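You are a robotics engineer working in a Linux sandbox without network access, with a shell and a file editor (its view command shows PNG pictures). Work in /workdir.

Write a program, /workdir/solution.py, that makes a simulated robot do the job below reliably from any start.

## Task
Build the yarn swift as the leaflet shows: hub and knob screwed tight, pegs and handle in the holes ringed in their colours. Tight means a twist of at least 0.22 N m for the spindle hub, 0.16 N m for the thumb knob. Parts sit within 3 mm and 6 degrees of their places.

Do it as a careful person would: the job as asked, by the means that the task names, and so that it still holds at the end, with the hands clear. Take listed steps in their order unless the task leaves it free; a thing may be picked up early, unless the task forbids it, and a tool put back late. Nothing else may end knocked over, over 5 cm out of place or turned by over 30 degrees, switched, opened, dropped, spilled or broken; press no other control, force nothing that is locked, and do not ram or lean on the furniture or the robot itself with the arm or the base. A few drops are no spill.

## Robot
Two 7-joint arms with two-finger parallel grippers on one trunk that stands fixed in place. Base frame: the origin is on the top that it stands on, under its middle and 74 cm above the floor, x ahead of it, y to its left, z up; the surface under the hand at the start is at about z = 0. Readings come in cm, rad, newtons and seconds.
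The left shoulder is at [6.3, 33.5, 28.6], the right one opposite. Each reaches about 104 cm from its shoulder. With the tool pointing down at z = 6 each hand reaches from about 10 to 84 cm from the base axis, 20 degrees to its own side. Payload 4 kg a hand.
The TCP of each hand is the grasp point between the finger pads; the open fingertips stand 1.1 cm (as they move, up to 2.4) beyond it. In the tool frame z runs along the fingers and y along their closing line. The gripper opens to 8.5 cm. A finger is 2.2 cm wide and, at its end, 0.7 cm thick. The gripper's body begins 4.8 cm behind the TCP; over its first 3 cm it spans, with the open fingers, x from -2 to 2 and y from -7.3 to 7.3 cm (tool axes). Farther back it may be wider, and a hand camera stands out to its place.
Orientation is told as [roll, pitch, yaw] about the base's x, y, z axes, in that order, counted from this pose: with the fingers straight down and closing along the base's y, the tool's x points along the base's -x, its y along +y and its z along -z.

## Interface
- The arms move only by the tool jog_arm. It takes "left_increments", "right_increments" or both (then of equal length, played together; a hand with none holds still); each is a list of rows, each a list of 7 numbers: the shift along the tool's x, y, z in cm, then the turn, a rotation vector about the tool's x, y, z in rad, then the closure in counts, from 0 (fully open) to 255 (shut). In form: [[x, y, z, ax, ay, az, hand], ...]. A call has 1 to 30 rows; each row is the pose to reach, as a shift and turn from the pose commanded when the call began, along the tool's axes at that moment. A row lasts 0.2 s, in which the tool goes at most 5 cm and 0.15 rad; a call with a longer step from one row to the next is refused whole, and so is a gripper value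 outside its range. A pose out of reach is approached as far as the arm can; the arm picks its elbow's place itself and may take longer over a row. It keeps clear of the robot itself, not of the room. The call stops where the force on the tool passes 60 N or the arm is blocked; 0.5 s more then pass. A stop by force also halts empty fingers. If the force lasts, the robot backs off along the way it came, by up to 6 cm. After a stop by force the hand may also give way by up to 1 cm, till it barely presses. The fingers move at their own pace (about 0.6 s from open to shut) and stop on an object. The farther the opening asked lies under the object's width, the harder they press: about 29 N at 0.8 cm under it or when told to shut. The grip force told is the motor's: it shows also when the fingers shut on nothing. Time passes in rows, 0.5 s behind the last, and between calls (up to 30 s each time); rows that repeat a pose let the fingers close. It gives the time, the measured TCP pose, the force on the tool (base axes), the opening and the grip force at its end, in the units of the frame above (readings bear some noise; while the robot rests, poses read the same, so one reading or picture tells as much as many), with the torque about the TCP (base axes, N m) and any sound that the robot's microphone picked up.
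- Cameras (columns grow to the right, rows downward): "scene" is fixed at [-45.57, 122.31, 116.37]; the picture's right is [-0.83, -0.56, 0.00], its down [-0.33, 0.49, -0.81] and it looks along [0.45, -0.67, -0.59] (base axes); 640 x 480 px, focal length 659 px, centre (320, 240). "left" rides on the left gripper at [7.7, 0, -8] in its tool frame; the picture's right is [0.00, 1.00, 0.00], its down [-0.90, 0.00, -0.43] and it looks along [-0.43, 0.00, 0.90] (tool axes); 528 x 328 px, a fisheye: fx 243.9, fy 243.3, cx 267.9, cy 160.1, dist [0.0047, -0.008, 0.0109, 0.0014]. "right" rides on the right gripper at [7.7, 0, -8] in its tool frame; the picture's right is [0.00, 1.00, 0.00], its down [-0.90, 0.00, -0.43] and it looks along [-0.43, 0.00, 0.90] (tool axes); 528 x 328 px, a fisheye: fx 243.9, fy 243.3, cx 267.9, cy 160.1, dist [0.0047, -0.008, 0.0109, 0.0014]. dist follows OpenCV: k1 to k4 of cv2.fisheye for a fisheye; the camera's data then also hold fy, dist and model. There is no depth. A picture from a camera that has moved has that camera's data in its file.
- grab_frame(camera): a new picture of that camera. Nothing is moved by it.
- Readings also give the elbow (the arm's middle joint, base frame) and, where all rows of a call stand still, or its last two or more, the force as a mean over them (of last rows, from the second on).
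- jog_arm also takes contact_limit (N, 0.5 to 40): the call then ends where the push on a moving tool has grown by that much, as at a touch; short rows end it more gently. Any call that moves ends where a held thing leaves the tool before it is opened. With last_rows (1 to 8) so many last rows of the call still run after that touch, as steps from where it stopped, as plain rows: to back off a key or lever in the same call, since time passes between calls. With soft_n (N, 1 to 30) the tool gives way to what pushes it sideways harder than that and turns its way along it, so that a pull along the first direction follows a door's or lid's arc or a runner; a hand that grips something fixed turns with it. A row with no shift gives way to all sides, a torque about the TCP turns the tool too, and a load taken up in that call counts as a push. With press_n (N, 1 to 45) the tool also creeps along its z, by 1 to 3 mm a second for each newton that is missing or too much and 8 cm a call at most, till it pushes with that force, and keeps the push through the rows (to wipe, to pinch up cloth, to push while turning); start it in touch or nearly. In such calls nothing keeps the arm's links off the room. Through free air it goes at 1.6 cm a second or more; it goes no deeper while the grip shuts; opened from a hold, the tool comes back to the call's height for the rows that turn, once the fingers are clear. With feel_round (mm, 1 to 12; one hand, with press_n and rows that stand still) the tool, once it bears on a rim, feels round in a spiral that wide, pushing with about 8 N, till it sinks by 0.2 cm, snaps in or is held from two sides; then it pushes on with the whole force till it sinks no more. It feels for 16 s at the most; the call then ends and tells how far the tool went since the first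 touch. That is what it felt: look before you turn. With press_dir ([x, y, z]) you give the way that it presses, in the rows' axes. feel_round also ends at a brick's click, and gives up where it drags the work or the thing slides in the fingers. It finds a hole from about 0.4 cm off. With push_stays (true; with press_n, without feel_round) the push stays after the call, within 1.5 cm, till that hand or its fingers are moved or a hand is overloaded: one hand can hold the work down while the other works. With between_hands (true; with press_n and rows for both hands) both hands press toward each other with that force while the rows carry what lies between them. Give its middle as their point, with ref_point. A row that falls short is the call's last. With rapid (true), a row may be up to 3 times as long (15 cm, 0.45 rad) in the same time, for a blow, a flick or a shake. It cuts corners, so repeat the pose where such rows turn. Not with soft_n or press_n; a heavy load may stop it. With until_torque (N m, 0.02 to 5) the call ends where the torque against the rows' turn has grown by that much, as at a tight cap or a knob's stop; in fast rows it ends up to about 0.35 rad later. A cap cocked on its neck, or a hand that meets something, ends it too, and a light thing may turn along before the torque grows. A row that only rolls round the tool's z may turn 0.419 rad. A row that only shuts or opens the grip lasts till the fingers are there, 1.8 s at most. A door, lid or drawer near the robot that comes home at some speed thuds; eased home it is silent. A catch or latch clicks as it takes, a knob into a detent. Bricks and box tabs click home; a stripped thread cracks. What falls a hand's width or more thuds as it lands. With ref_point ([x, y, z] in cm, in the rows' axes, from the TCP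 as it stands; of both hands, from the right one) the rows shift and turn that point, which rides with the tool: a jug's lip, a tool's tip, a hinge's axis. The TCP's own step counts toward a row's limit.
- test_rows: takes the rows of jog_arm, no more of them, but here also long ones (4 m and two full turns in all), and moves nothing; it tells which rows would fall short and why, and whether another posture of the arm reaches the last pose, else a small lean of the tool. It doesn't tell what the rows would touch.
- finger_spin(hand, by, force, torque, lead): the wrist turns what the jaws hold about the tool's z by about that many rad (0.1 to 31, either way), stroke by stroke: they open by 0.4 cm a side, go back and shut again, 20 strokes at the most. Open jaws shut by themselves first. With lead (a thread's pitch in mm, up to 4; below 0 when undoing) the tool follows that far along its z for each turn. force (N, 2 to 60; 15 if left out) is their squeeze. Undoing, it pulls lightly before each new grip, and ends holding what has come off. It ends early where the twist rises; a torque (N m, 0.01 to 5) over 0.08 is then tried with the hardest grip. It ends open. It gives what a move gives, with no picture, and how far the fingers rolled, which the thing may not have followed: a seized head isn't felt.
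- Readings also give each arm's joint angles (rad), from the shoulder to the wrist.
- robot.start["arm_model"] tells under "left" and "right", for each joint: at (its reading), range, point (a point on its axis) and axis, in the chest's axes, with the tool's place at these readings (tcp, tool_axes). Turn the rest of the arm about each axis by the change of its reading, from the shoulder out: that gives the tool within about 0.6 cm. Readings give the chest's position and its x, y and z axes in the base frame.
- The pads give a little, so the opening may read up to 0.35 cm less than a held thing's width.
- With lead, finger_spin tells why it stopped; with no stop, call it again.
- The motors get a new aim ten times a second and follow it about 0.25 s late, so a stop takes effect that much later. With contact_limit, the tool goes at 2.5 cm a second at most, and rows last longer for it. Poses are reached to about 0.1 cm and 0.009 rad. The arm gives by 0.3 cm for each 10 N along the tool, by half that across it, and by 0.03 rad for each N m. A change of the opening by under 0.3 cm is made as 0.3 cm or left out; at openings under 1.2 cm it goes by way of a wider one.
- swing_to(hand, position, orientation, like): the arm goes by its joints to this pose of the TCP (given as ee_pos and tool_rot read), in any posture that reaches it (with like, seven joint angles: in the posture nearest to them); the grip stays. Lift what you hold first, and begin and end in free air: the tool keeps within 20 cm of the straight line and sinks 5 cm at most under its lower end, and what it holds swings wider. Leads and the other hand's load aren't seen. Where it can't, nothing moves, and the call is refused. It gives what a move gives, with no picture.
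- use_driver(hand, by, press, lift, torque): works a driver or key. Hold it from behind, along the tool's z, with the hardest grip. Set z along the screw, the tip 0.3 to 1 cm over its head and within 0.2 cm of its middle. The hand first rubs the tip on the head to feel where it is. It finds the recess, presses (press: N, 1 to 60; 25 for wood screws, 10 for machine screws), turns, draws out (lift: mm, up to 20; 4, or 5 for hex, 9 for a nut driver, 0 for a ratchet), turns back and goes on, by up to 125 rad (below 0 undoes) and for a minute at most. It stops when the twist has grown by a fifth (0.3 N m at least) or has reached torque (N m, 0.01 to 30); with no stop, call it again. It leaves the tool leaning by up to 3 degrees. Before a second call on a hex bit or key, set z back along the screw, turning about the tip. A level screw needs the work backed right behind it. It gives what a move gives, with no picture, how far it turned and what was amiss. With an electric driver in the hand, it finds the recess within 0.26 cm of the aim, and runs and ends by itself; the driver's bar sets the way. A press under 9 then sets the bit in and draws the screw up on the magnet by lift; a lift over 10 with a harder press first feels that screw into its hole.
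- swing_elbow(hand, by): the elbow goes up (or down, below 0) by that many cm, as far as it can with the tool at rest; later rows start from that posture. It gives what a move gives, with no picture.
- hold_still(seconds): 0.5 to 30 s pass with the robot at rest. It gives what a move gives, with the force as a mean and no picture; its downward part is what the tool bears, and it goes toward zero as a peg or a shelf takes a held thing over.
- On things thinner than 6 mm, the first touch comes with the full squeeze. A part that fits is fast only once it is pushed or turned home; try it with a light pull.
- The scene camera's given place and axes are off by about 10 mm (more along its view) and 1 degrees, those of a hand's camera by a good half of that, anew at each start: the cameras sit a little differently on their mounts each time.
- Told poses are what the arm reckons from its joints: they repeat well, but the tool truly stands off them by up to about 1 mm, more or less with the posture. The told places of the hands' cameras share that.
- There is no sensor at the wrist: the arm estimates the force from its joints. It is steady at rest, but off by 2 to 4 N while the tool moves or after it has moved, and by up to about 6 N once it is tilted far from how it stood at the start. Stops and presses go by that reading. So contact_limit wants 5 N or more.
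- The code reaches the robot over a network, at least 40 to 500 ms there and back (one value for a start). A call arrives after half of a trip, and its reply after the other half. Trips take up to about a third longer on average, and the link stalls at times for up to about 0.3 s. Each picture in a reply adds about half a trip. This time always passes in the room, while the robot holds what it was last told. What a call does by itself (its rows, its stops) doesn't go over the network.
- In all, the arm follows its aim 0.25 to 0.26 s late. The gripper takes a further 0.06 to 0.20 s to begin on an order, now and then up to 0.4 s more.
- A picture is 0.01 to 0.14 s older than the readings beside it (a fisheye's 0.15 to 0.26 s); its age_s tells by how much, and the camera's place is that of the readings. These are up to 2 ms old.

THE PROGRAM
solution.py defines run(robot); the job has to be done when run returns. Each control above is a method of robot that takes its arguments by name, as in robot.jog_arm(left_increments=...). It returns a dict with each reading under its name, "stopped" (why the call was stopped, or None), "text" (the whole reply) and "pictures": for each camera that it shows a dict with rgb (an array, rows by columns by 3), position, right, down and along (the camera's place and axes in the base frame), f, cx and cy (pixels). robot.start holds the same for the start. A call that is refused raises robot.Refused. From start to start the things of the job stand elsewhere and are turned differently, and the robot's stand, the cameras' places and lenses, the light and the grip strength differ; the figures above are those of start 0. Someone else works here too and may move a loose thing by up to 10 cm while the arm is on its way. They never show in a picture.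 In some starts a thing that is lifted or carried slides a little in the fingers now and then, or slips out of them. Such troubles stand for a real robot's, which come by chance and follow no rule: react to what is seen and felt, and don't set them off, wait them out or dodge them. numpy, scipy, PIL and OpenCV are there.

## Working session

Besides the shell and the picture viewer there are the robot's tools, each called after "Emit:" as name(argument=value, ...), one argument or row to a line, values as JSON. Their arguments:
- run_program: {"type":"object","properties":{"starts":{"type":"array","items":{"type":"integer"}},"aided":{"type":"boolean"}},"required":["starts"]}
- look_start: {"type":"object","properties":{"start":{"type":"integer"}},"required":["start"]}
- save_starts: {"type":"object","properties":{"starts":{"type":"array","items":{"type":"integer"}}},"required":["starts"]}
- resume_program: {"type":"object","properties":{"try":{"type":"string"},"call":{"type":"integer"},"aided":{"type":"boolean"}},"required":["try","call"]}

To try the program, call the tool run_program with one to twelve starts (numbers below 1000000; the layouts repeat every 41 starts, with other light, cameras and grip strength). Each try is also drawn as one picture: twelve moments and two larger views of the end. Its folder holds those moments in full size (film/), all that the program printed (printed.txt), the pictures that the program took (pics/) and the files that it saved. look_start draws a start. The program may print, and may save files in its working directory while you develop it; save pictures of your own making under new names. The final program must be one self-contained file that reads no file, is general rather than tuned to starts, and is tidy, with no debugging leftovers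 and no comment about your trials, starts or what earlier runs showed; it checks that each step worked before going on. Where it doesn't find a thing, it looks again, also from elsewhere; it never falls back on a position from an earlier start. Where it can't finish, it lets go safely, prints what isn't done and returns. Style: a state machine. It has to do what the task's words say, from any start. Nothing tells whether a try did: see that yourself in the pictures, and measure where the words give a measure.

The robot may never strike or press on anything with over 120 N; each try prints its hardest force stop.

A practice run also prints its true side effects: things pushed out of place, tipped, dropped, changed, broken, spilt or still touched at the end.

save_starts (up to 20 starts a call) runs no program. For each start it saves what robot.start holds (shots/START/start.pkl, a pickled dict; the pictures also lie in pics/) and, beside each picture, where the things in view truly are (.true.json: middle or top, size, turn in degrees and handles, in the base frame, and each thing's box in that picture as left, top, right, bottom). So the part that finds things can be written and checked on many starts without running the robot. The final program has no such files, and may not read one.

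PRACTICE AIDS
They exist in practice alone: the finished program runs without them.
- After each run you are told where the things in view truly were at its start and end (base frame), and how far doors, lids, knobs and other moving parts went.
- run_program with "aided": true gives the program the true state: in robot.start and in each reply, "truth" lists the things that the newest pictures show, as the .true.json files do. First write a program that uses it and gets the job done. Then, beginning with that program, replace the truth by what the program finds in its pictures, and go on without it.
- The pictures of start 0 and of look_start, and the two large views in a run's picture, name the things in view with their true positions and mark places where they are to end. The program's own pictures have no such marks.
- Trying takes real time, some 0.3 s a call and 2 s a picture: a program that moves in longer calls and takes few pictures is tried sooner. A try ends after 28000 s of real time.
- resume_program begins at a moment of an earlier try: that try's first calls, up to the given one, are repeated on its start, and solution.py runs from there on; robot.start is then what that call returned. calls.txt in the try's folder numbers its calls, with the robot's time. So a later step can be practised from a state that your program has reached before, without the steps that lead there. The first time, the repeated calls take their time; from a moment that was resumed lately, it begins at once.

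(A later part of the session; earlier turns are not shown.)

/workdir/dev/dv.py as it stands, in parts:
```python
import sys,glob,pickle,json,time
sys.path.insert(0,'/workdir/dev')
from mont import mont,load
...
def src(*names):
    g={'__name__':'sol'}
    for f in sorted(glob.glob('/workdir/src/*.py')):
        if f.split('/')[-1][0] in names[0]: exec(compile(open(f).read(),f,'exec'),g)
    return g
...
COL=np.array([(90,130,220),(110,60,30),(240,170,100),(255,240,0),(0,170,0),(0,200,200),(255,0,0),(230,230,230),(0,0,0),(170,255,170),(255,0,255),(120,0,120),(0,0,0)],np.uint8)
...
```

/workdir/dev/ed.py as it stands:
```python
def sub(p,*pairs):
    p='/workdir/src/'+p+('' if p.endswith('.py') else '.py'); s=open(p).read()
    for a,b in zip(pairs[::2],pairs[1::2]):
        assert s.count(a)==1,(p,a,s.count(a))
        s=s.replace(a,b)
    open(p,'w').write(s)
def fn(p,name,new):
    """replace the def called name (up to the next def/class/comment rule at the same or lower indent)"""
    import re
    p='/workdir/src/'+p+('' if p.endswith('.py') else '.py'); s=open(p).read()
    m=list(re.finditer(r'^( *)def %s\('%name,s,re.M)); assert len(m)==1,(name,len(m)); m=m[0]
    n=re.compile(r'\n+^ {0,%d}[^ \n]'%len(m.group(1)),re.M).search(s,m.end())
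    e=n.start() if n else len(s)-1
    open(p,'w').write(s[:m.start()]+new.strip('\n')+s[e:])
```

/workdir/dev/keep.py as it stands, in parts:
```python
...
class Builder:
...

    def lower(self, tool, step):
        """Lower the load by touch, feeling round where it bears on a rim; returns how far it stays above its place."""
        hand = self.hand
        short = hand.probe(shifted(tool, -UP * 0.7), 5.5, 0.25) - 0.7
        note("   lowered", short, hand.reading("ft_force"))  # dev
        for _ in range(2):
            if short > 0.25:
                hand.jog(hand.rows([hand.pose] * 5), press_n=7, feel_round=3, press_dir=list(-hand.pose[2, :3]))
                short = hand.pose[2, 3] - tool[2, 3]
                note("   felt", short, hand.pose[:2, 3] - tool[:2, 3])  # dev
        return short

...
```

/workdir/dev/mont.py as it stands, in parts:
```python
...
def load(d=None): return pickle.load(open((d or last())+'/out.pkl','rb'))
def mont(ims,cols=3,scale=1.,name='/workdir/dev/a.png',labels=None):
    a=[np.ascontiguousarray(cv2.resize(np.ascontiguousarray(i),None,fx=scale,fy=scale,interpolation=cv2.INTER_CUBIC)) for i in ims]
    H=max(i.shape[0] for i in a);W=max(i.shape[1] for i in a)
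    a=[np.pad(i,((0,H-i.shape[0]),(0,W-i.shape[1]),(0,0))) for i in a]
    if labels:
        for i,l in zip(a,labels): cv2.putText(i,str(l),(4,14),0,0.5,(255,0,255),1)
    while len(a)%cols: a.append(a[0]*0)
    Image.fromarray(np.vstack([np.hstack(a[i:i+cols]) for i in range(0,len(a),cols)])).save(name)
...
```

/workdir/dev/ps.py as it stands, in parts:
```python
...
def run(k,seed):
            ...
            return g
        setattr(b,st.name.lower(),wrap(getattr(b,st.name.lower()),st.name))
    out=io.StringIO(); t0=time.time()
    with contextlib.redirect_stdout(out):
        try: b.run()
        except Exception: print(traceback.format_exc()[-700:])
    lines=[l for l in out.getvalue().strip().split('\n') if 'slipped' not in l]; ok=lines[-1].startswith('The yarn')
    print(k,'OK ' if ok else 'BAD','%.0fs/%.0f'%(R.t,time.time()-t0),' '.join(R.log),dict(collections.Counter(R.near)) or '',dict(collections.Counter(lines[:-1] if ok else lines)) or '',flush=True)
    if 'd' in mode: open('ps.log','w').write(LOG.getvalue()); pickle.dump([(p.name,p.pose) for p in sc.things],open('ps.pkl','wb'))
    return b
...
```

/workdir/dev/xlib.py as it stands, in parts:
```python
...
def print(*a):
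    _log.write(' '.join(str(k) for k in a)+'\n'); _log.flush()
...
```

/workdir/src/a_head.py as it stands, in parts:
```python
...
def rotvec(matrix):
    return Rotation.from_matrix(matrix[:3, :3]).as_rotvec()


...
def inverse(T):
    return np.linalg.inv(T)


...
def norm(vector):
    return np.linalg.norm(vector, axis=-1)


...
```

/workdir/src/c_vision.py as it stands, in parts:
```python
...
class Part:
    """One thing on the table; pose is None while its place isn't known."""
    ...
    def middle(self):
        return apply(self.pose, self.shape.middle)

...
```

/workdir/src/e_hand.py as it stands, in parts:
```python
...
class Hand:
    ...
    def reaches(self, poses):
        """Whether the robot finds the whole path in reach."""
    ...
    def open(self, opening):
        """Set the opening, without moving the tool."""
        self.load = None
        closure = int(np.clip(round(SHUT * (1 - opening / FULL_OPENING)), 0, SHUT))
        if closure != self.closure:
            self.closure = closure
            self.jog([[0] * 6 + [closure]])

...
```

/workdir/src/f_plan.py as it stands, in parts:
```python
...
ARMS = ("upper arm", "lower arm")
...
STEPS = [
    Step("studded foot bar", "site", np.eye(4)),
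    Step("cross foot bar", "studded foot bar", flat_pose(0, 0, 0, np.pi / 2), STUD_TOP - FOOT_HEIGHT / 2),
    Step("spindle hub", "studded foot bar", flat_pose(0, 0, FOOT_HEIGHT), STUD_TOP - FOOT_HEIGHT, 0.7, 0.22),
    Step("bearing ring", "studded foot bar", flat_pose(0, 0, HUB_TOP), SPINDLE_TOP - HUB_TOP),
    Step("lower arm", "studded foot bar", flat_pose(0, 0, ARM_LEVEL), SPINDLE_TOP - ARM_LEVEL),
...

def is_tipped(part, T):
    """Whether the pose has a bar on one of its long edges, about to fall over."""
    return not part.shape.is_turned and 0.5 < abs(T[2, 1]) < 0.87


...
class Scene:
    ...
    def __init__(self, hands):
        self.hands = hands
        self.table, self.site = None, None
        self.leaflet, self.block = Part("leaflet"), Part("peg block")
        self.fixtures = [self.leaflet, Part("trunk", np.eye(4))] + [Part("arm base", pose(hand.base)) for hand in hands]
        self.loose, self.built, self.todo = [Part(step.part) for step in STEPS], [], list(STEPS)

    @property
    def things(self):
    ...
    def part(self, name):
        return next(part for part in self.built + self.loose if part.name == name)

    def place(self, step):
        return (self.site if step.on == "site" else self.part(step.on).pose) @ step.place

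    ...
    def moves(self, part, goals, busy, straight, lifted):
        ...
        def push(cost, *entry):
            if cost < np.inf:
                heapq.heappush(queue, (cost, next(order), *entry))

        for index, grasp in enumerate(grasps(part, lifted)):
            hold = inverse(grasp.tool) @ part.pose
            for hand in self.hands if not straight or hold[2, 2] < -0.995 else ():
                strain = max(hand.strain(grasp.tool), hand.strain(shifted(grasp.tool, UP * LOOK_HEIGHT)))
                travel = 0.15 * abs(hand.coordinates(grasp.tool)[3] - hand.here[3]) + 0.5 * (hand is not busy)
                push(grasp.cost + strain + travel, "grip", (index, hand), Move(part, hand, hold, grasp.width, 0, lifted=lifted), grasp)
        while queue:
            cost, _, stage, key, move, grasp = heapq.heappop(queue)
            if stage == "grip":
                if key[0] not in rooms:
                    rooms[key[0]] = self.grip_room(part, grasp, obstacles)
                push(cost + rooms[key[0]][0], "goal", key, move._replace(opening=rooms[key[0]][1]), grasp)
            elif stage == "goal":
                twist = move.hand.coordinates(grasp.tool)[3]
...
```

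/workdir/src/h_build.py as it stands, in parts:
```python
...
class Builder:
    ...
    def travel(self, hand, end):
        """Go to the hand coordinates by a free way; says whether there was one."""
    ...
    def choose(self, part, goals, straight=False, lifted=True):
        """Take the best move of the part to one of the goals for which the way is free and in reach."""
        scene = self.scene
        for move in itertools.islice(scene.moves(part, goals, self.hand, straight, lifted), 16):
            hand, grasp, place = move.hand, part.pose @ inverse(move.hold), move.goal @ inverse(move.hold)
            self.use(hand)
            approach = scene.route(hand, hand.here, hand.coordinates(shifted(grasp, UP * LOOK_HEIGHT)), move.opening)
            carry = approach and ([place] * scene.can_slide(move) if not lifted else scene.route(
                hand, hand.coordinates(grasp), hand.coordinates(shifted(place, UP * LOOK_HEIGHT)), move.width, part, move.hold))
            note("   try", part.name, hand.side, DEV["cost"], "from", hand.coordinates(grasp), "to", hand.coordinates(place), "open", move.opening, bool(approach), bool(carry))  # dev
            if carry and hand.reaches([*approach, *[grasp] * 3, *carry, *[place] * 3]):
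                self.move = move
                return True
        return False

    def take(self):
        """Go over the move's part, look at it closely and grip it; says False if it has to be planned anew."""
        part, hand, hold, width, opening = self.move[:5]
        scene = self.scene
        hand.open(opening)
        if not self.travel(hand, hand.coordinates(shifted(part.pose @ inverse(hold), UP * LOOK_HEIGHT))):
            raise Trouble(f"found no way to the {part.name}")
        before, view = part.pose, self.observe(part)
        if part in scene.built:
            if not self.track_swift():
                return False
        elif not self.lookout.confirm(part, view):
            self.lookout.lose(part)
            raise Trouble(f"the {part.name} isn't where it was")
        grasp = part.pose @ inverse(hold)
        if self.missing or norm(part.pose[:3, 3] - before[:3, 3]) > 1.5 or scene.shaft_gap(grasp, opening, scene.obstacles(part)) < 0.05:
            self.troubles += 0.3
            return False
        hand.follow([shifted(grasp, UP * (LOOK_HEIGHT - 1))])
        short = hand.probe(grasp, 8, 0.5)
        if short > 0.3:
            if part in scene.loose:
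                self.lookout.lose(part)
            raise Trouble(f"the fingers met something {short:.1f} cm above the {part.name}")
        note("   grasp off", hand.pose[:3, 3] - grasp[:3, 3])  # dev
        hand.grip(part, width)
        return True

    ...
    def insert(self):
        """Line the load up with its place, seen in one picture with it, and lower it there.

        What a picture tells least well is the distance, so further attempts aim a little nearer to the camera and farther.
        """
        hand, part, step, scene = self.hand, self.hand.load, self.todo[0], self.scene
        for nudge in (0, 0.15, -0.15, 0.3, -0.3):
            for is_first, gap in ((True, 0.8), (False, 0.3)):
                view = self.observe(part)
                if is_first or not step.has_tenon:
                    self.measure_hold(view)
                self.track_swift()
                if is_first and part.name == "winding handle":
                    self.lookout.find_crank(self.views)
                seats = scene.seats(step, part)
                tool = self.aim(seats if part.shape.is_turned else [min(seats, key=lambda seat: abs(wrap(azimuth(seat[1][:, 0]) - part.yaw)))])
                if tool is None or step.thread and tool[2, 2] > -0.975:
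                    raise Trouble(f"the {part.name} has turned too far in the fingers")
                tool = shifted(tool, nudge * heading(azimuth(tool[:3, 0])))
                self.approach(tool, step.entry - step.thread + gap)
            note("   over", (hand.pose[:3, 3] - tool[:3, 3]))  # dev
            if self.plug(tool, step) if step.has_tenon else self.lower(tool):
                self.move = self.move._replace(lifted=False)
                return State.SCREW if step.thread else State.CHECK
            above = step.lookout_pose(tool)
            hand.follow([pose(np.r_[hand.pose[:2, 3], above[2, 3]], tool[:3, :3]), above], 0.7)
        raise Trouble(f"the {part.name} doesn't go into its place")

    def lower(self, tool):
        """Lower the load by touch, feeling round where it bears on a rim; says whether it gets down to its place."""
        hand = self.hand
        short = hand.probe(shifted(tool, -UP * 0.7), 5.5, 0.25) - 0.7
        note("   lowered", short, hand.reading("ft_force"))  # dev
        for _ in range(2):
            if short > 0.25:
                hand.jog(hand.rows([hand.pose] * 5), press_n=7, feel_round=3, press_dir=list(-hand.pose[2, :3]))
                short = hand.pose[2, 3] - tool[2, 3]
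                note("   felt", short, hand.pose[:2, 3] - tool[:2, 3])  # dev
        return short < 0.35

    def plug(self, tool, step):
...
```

```bash
cd /workdir/dev; cat > /tmp/e3.py <<'EOF'
import sys; sys.path.insert(0,'/workdir/dev')
from ed import *
sub('f_plan','''        self.loose, self.built, self.todo = [Part(step.part) for step in STEPS], [], list(STEPS)
''','''        self.loose, self.built, self.todo = [Part(step.part) for step in STEPS], [], list(STEPS)
        self.tried = []  # the hand and the tool pose of each grasp so far; one that is due again didn't work
''','''                push(grasp.cost + strain + travel, "grip",''','''                failures = sum(other is hand and is_like(T, grasp.tool) for other, T in self.tried)
                push(grasp.cost + strain + travel + 2 * failures, "grip",''','''def is_tipped(part, T):''','''def is_like(a, b):
    return norm(a[:3, 3] - b[:3, 3]) < 2 and norm(rotvec(inverse(a) @ b)) < 0.3


def is_tipped(part, T):''')
sub('h_build','''            if carry and hand.reaches([*approach, *[grasp] * 3, *carry, *[place] * 3]):
''','''            if carry and hand.reaches(approach) and hand.reaches([*approach, *[grasp] * 3, *carry, *[place] * 3]):
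''','''        hand.open(opening)
        if not self.travel(''','''        scene.tried.append((hand, part.pose @ inverse(hold)))
        hand.open(opening)
        if not self.travel(''','''else self.lower(tool):''','''else self.lower(tool, step):''','''    def lower(self, tool):
        """Lower the load by touch, feeling round where it bears on a rim; says whether it gets down to its place."""
''','''    def lower(self, tool, step):
        """Lower the load by touch, feeling round where it bears on a rim; says whether it gets down to its place.

        An arm that has canted in the fingers sticks just above it, and sinks the rest of the way when it is let go.
        """
''','''        return short < 0.35
''','''        return short < (0.8 if step.part in ARMS else 0.35)
''')
EOF
python3 /tmp/e3.py; cat > pv.py <<'EOF'
"""pv.py mode:seed:layout ... top views of the end of planning runs"""
import sys,subprocess; from dv import *
S=src('abcdefg'); ims=[]
for a in sys.argv[1:]:
    m,s,k=a.split(':'); print(a,subprocess.run(['python3','ps.py',m+'d',s,k],capture_output=True,text=True).stdout.strip()[:200])
    im=np.full((500,600,3),255,np.uint8); f=lambda P:np.c_[300-5*P[:,1],400-5*P[:,0]].astype(np.int32)
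    for n,T in pickle.load(open('ps.pkl','rb')):
        p=S['Part'](n,T)
        for so in p.shape.bulk: cv2.fillConvexPoly(im,cv2.convexHull(f(S['apply'](T,so.corners))),tuple(int(c*.85) for c in COL[so.colour]))
        if p.shape.is_turned and abs(T[2,2])<.7: cv2.circle(im,tuple(map(int,f(T[None,:3,3])[0])),3,(255,0,255),-1); print('  ',n,p.middle.round(1),'axis %.0f'%np.degrees(S['azimuth'](T[:3,2])))
    cv2.putText(im,a,(5,20),0,.6,(0,0,0)); ims.append(im)
mont(ims,3,1)
EOF
grep -n "ps.pkl" ps.py | cut -c1-200; sed -i "s/pickle.dump(\[(p.name,p.pose) for p in sc.things\]/pickle.dump([(p.name,p.pose) for p in sc.things]+[(p.name,R.true[p]) for p in sc.loose if p.pose is None]/" ps.py; export OMP_NUM_THREADS=1; timeout 560 python3 pv.py mvs:1:5 mvs:1:20 mvs:1:21 mvs:2:1 mvs:2:8 mvs:2:11 mvs:2:15 vs:2:10 vs:2:8
```

```text
103:    if 'd' in mode: open('ps.log','w').write(LOG.getvalue()); pickle.dump([(p.name,p.pose) for p in sc.things],open('ps.pkl','wb'))
mvs:1:5 5 BAD 745s/49 spind> spind> MOVElower DROPupper1 DROPskein0 windi>  {'PLAN: found no way to take the skein peg': 9, 'Not done: skein peg, winding handle': 1}
   skein peg [30.3 24.5  0.9] axis -175
mvs:1:20 20 BAD 710s/43 spind> DROPbeari1 MOVEbeari DROPskein0 MOVEskein TURN  {'PLAN: found no way to take the skein peg': 9, 'Not done: skein peg, winding handle': 1}
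   skein peg [13.5 32.   0.9] axis 47
mvs:1:21 21 BAD 666s/41 MOVEstudd DROPbeari1 MOVEthumb DROPskein0  {'PLAN: found no way to take the skein peg': 9, 'Not done: skein peg, winding handle': 1}
   skein peg [23.1 -2.6  0.9] axis 148
mvs:2:1 1 BAD 828s/52 thumb> DROPthumb0 windi> spind> spind> MOVElower MOVEthumb thumb> DROPwindi0 TURN  {'PLAN: found no way to take the winding handle': 8, 'Not done: winding handle': 1}
   winding handle [47.9 12.8  1.1] axis -104
mvs:2:8 8 BAD 704s/40 spind> MOVEbeari DROPbeari1 DROPskein0 TURN  {'PLAN: found no way to take the skein peg': 9, 'Not done: skein peg, winding handle': 1}
   skein peg [39.   6.3  0.9] axis -159
mvs:2:11 11 BAD 710s/40 MOVEcross MOVEspind spind> DROPlower1 DROPskein0 TURN  {'PLAN: found no way to take the skein peg': 9, 'Not done: skein peg, winding handle': 1}
   skein peg [27.3  7.   0.9] axis -15
mvs:2:15 15 BAD 209s/16 MOVEspind  {'PLAN: found no way to take the spindle hub': 9, 'Not done: spindle hub, bearing ring, lower arm, upper arm, bearing ring, thumb knob, skein peg, skein peg, skein peg, skein
   spindle hub [  6.8 -42.9   1.8] axis -5
vs:2:10 10 BAD 170s/22 spind> DROPspind0  {'PLAN: found no way to take the spindle hub': 8, 'Not done: spindle hub, bearing ring, lower arm, upper arm, bearing ring, thumb knob, skein peg, skein peg, skein pe
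   spindle hub [10.4  6.3  1.8] axis -62
vs:2:8 8 BAD 669s/40 spind> MOVEbeari DROPbeari1 DROPskein0  {'PLAN: found no way to take the skein peg': 9, 'Not done: skein peg, winding handle': 1}
   skein peg [36.3  5.9  0.9] axis -154
```

View /workdir/dev/a.png

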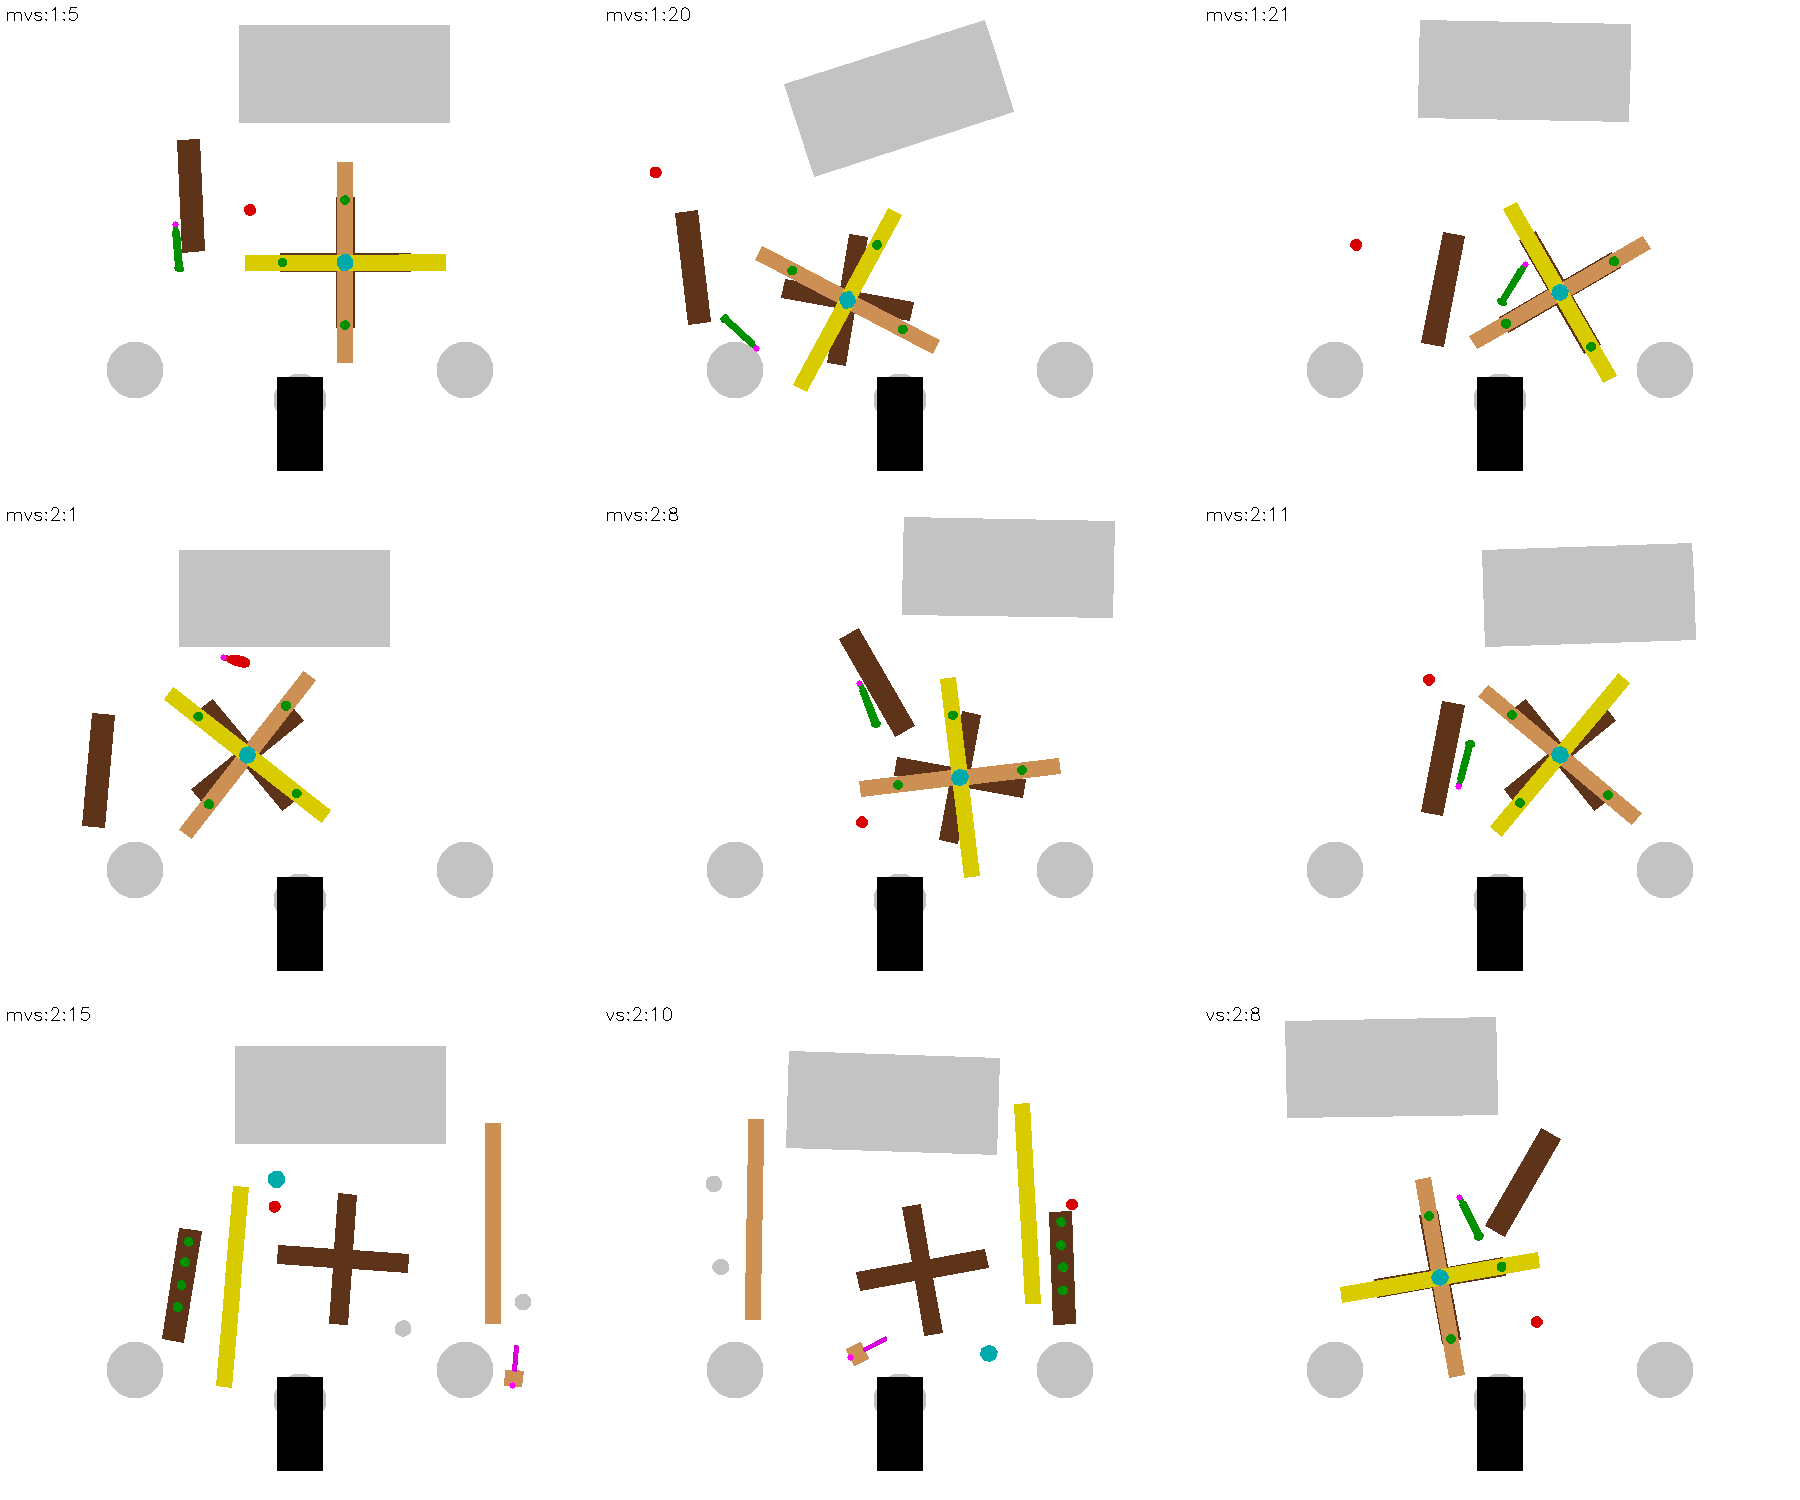

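```bash
cd /workdir; ls; wc -l src/*; cat dev/build.sh; cat src/a_head*
```

```text
__pycache__
dev
pics
runs
shots
solution.py
src
start0
    99 src/a_head.py
   198 src/b_shapes.py
   294 src/c_vision.py
   246 src/d_find.py
   199 src/e_hand.py
   491 src/f_plan.py
   268 src/g_watch.py
   651 src/h_build.py
    46 src/z_dev.py
  2492 total
#!/bin/bash
# build.sh final | build.sh [real_limit sim_limit troubles resume_run]
cd /workdir; if [ "$1" = final ]; then cat src/[a-h]_*.py | grep -v '# dev$' > solution.py; else cat src/[a-h]_*.py src/z_dev.py > solution.py
echo "LIMIT_REAL, LIMIT_SIM, LIMIT_TROUBLES, RESUME = ${1:-2400}, ${2:-1800}, ${3:-4}, '${4}'" >> solution.py; fi
python3 -m pyflakes solution.py 2>/dev/null | head; python3 -m py_compile solution.py; wc -l solution.py
"""Builds the yarn swift.

A state machine (class Builder) surveys the table with the hand cameras, calibrates them, chooses a
building site and then fetches, fits and checks one part after the other in the leaflet's order.
Lengths are in cm, angles in rad, forces in N and torques in N m; poses are 4 x 4 matrices in the base frame.
"""
import contextlib
import enum
import heapq
import itertools
from typing import NamedTuple

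import cv2
import numpy as np
from scipy.spatial.transform import Rotation

deg = np.radians
UP = np.array([0.0, 0.0, 1.0])
TOOL_DOWN = np.diag([-1.0, 1.0, -1.0])
np.set_printoptions(precision=2, suppress=True, linewidth=200)  # dev
DEV = {"log": None, "trace": False, "t": 0, "pics": [], "truth": None}  # dev
def note(*a): print(f"{DEV['t']:6.1f}", *[round(float(k), 2) if isinstance(k, (float, np.floating)) else k for k in a], file=DEV["log"], flush=True)  # dev
def trace(*a): DEV["trace"] and note(*a)  # dev


class Trouble(Exception):
    """A step did not go as planned; the state machine looks again and retries."""


# ---------------------------------------------------------------- poses

def turn(vector):
    return Rotation.from_rotvec(vector).as_matrix()


def rotvec(matrix):
    return Rotation.from_matrix(matrix[:3, :3]).as_rotvec()


def pose(position=(0, 0, 0), rotation=np.eye(3)):
    T = np.eye(4)
    T[:3, :3], T[:3, 3] = rotation, position
    return T


def flat_pose(x, y, z=0.0, yaw=0.0):
    c, s = np.cos(yaw), np.sin(yaw)
    return np.array([[c, -s, 0, x], [s, c, 0, y], [0, 0, 1, z], [0, 0, 0, 1.0]])


def inverse(T):
    return np.linalg.inv(T)


def shifted(T, offset):
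    return pose(T[:3, 3] + offset, T[:3, :3])


def apply(T, points):
    return points @ T[:3, :3].T + T[:3, 3]


def heading(angle):
    return np.array([np.cos(angle), np.sin(angle), 0.0])


def azimuth(vector):
    return np.arctan2(vector[1], vector[0])


def wrap(angle, period=2 * np.pi):
    return (angle + period / 2) % period - period / 2


def norm(vector):
    return np.linalg.norm(vector, axis=-1)


def tool_pose(position, yaw, lean=0.0, bank=0.0):
    """The tool pointing down, its camera looking along yaw; lean > 0 lays the hand over away from its camera."""
    return pose(position, turn(UP * yaw) @ turn([bank, lean, 0]) @ TOOL_DOWN)


def tool_angles(T):
    """Yaw, lean and bank of a tool pose: the inverse of tool_pose."""
    M = T[:3, :3] @ TOOL_DOWN
    axis = np.cross(M[2], UP)
    swing = axis * np.arctan2(norm(axis), M[2, 2]) / max(norm(axis), 1e-9)
    return azimuth((M @ turn(-swing))[:, 0]), swing[1], swing[0]

def truth(*parts):  # dev
    out = []  # dev
    for part in parts if DEV["truth"] else ():  # dev
        c = [t for t in DEV["truth"] if t["name"] == part.name]  # dev
        if c and part.pose is not None:  # dev
            m = apply(part.pose, SHAPES[part.name].middle); t = min(c, key=lambda t: norm(m - t["centre"]))  # dev
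            yaw = "" if part.shape.is_turned else f"y{np.degrees(wrap(part.yaw - deg(t['yaw']), np.pi / 2)):.1f}"  # dev
            out.append(f"[{part.name.split()[0]} {m - t['centre']} {yaw} tilt {np.degrees(np.arccos(np.clip(part.pose[2, 2], -1, 1))):.1f}/{t['tilt']}]")  # dev
    return " ".join(out)  # dev
```

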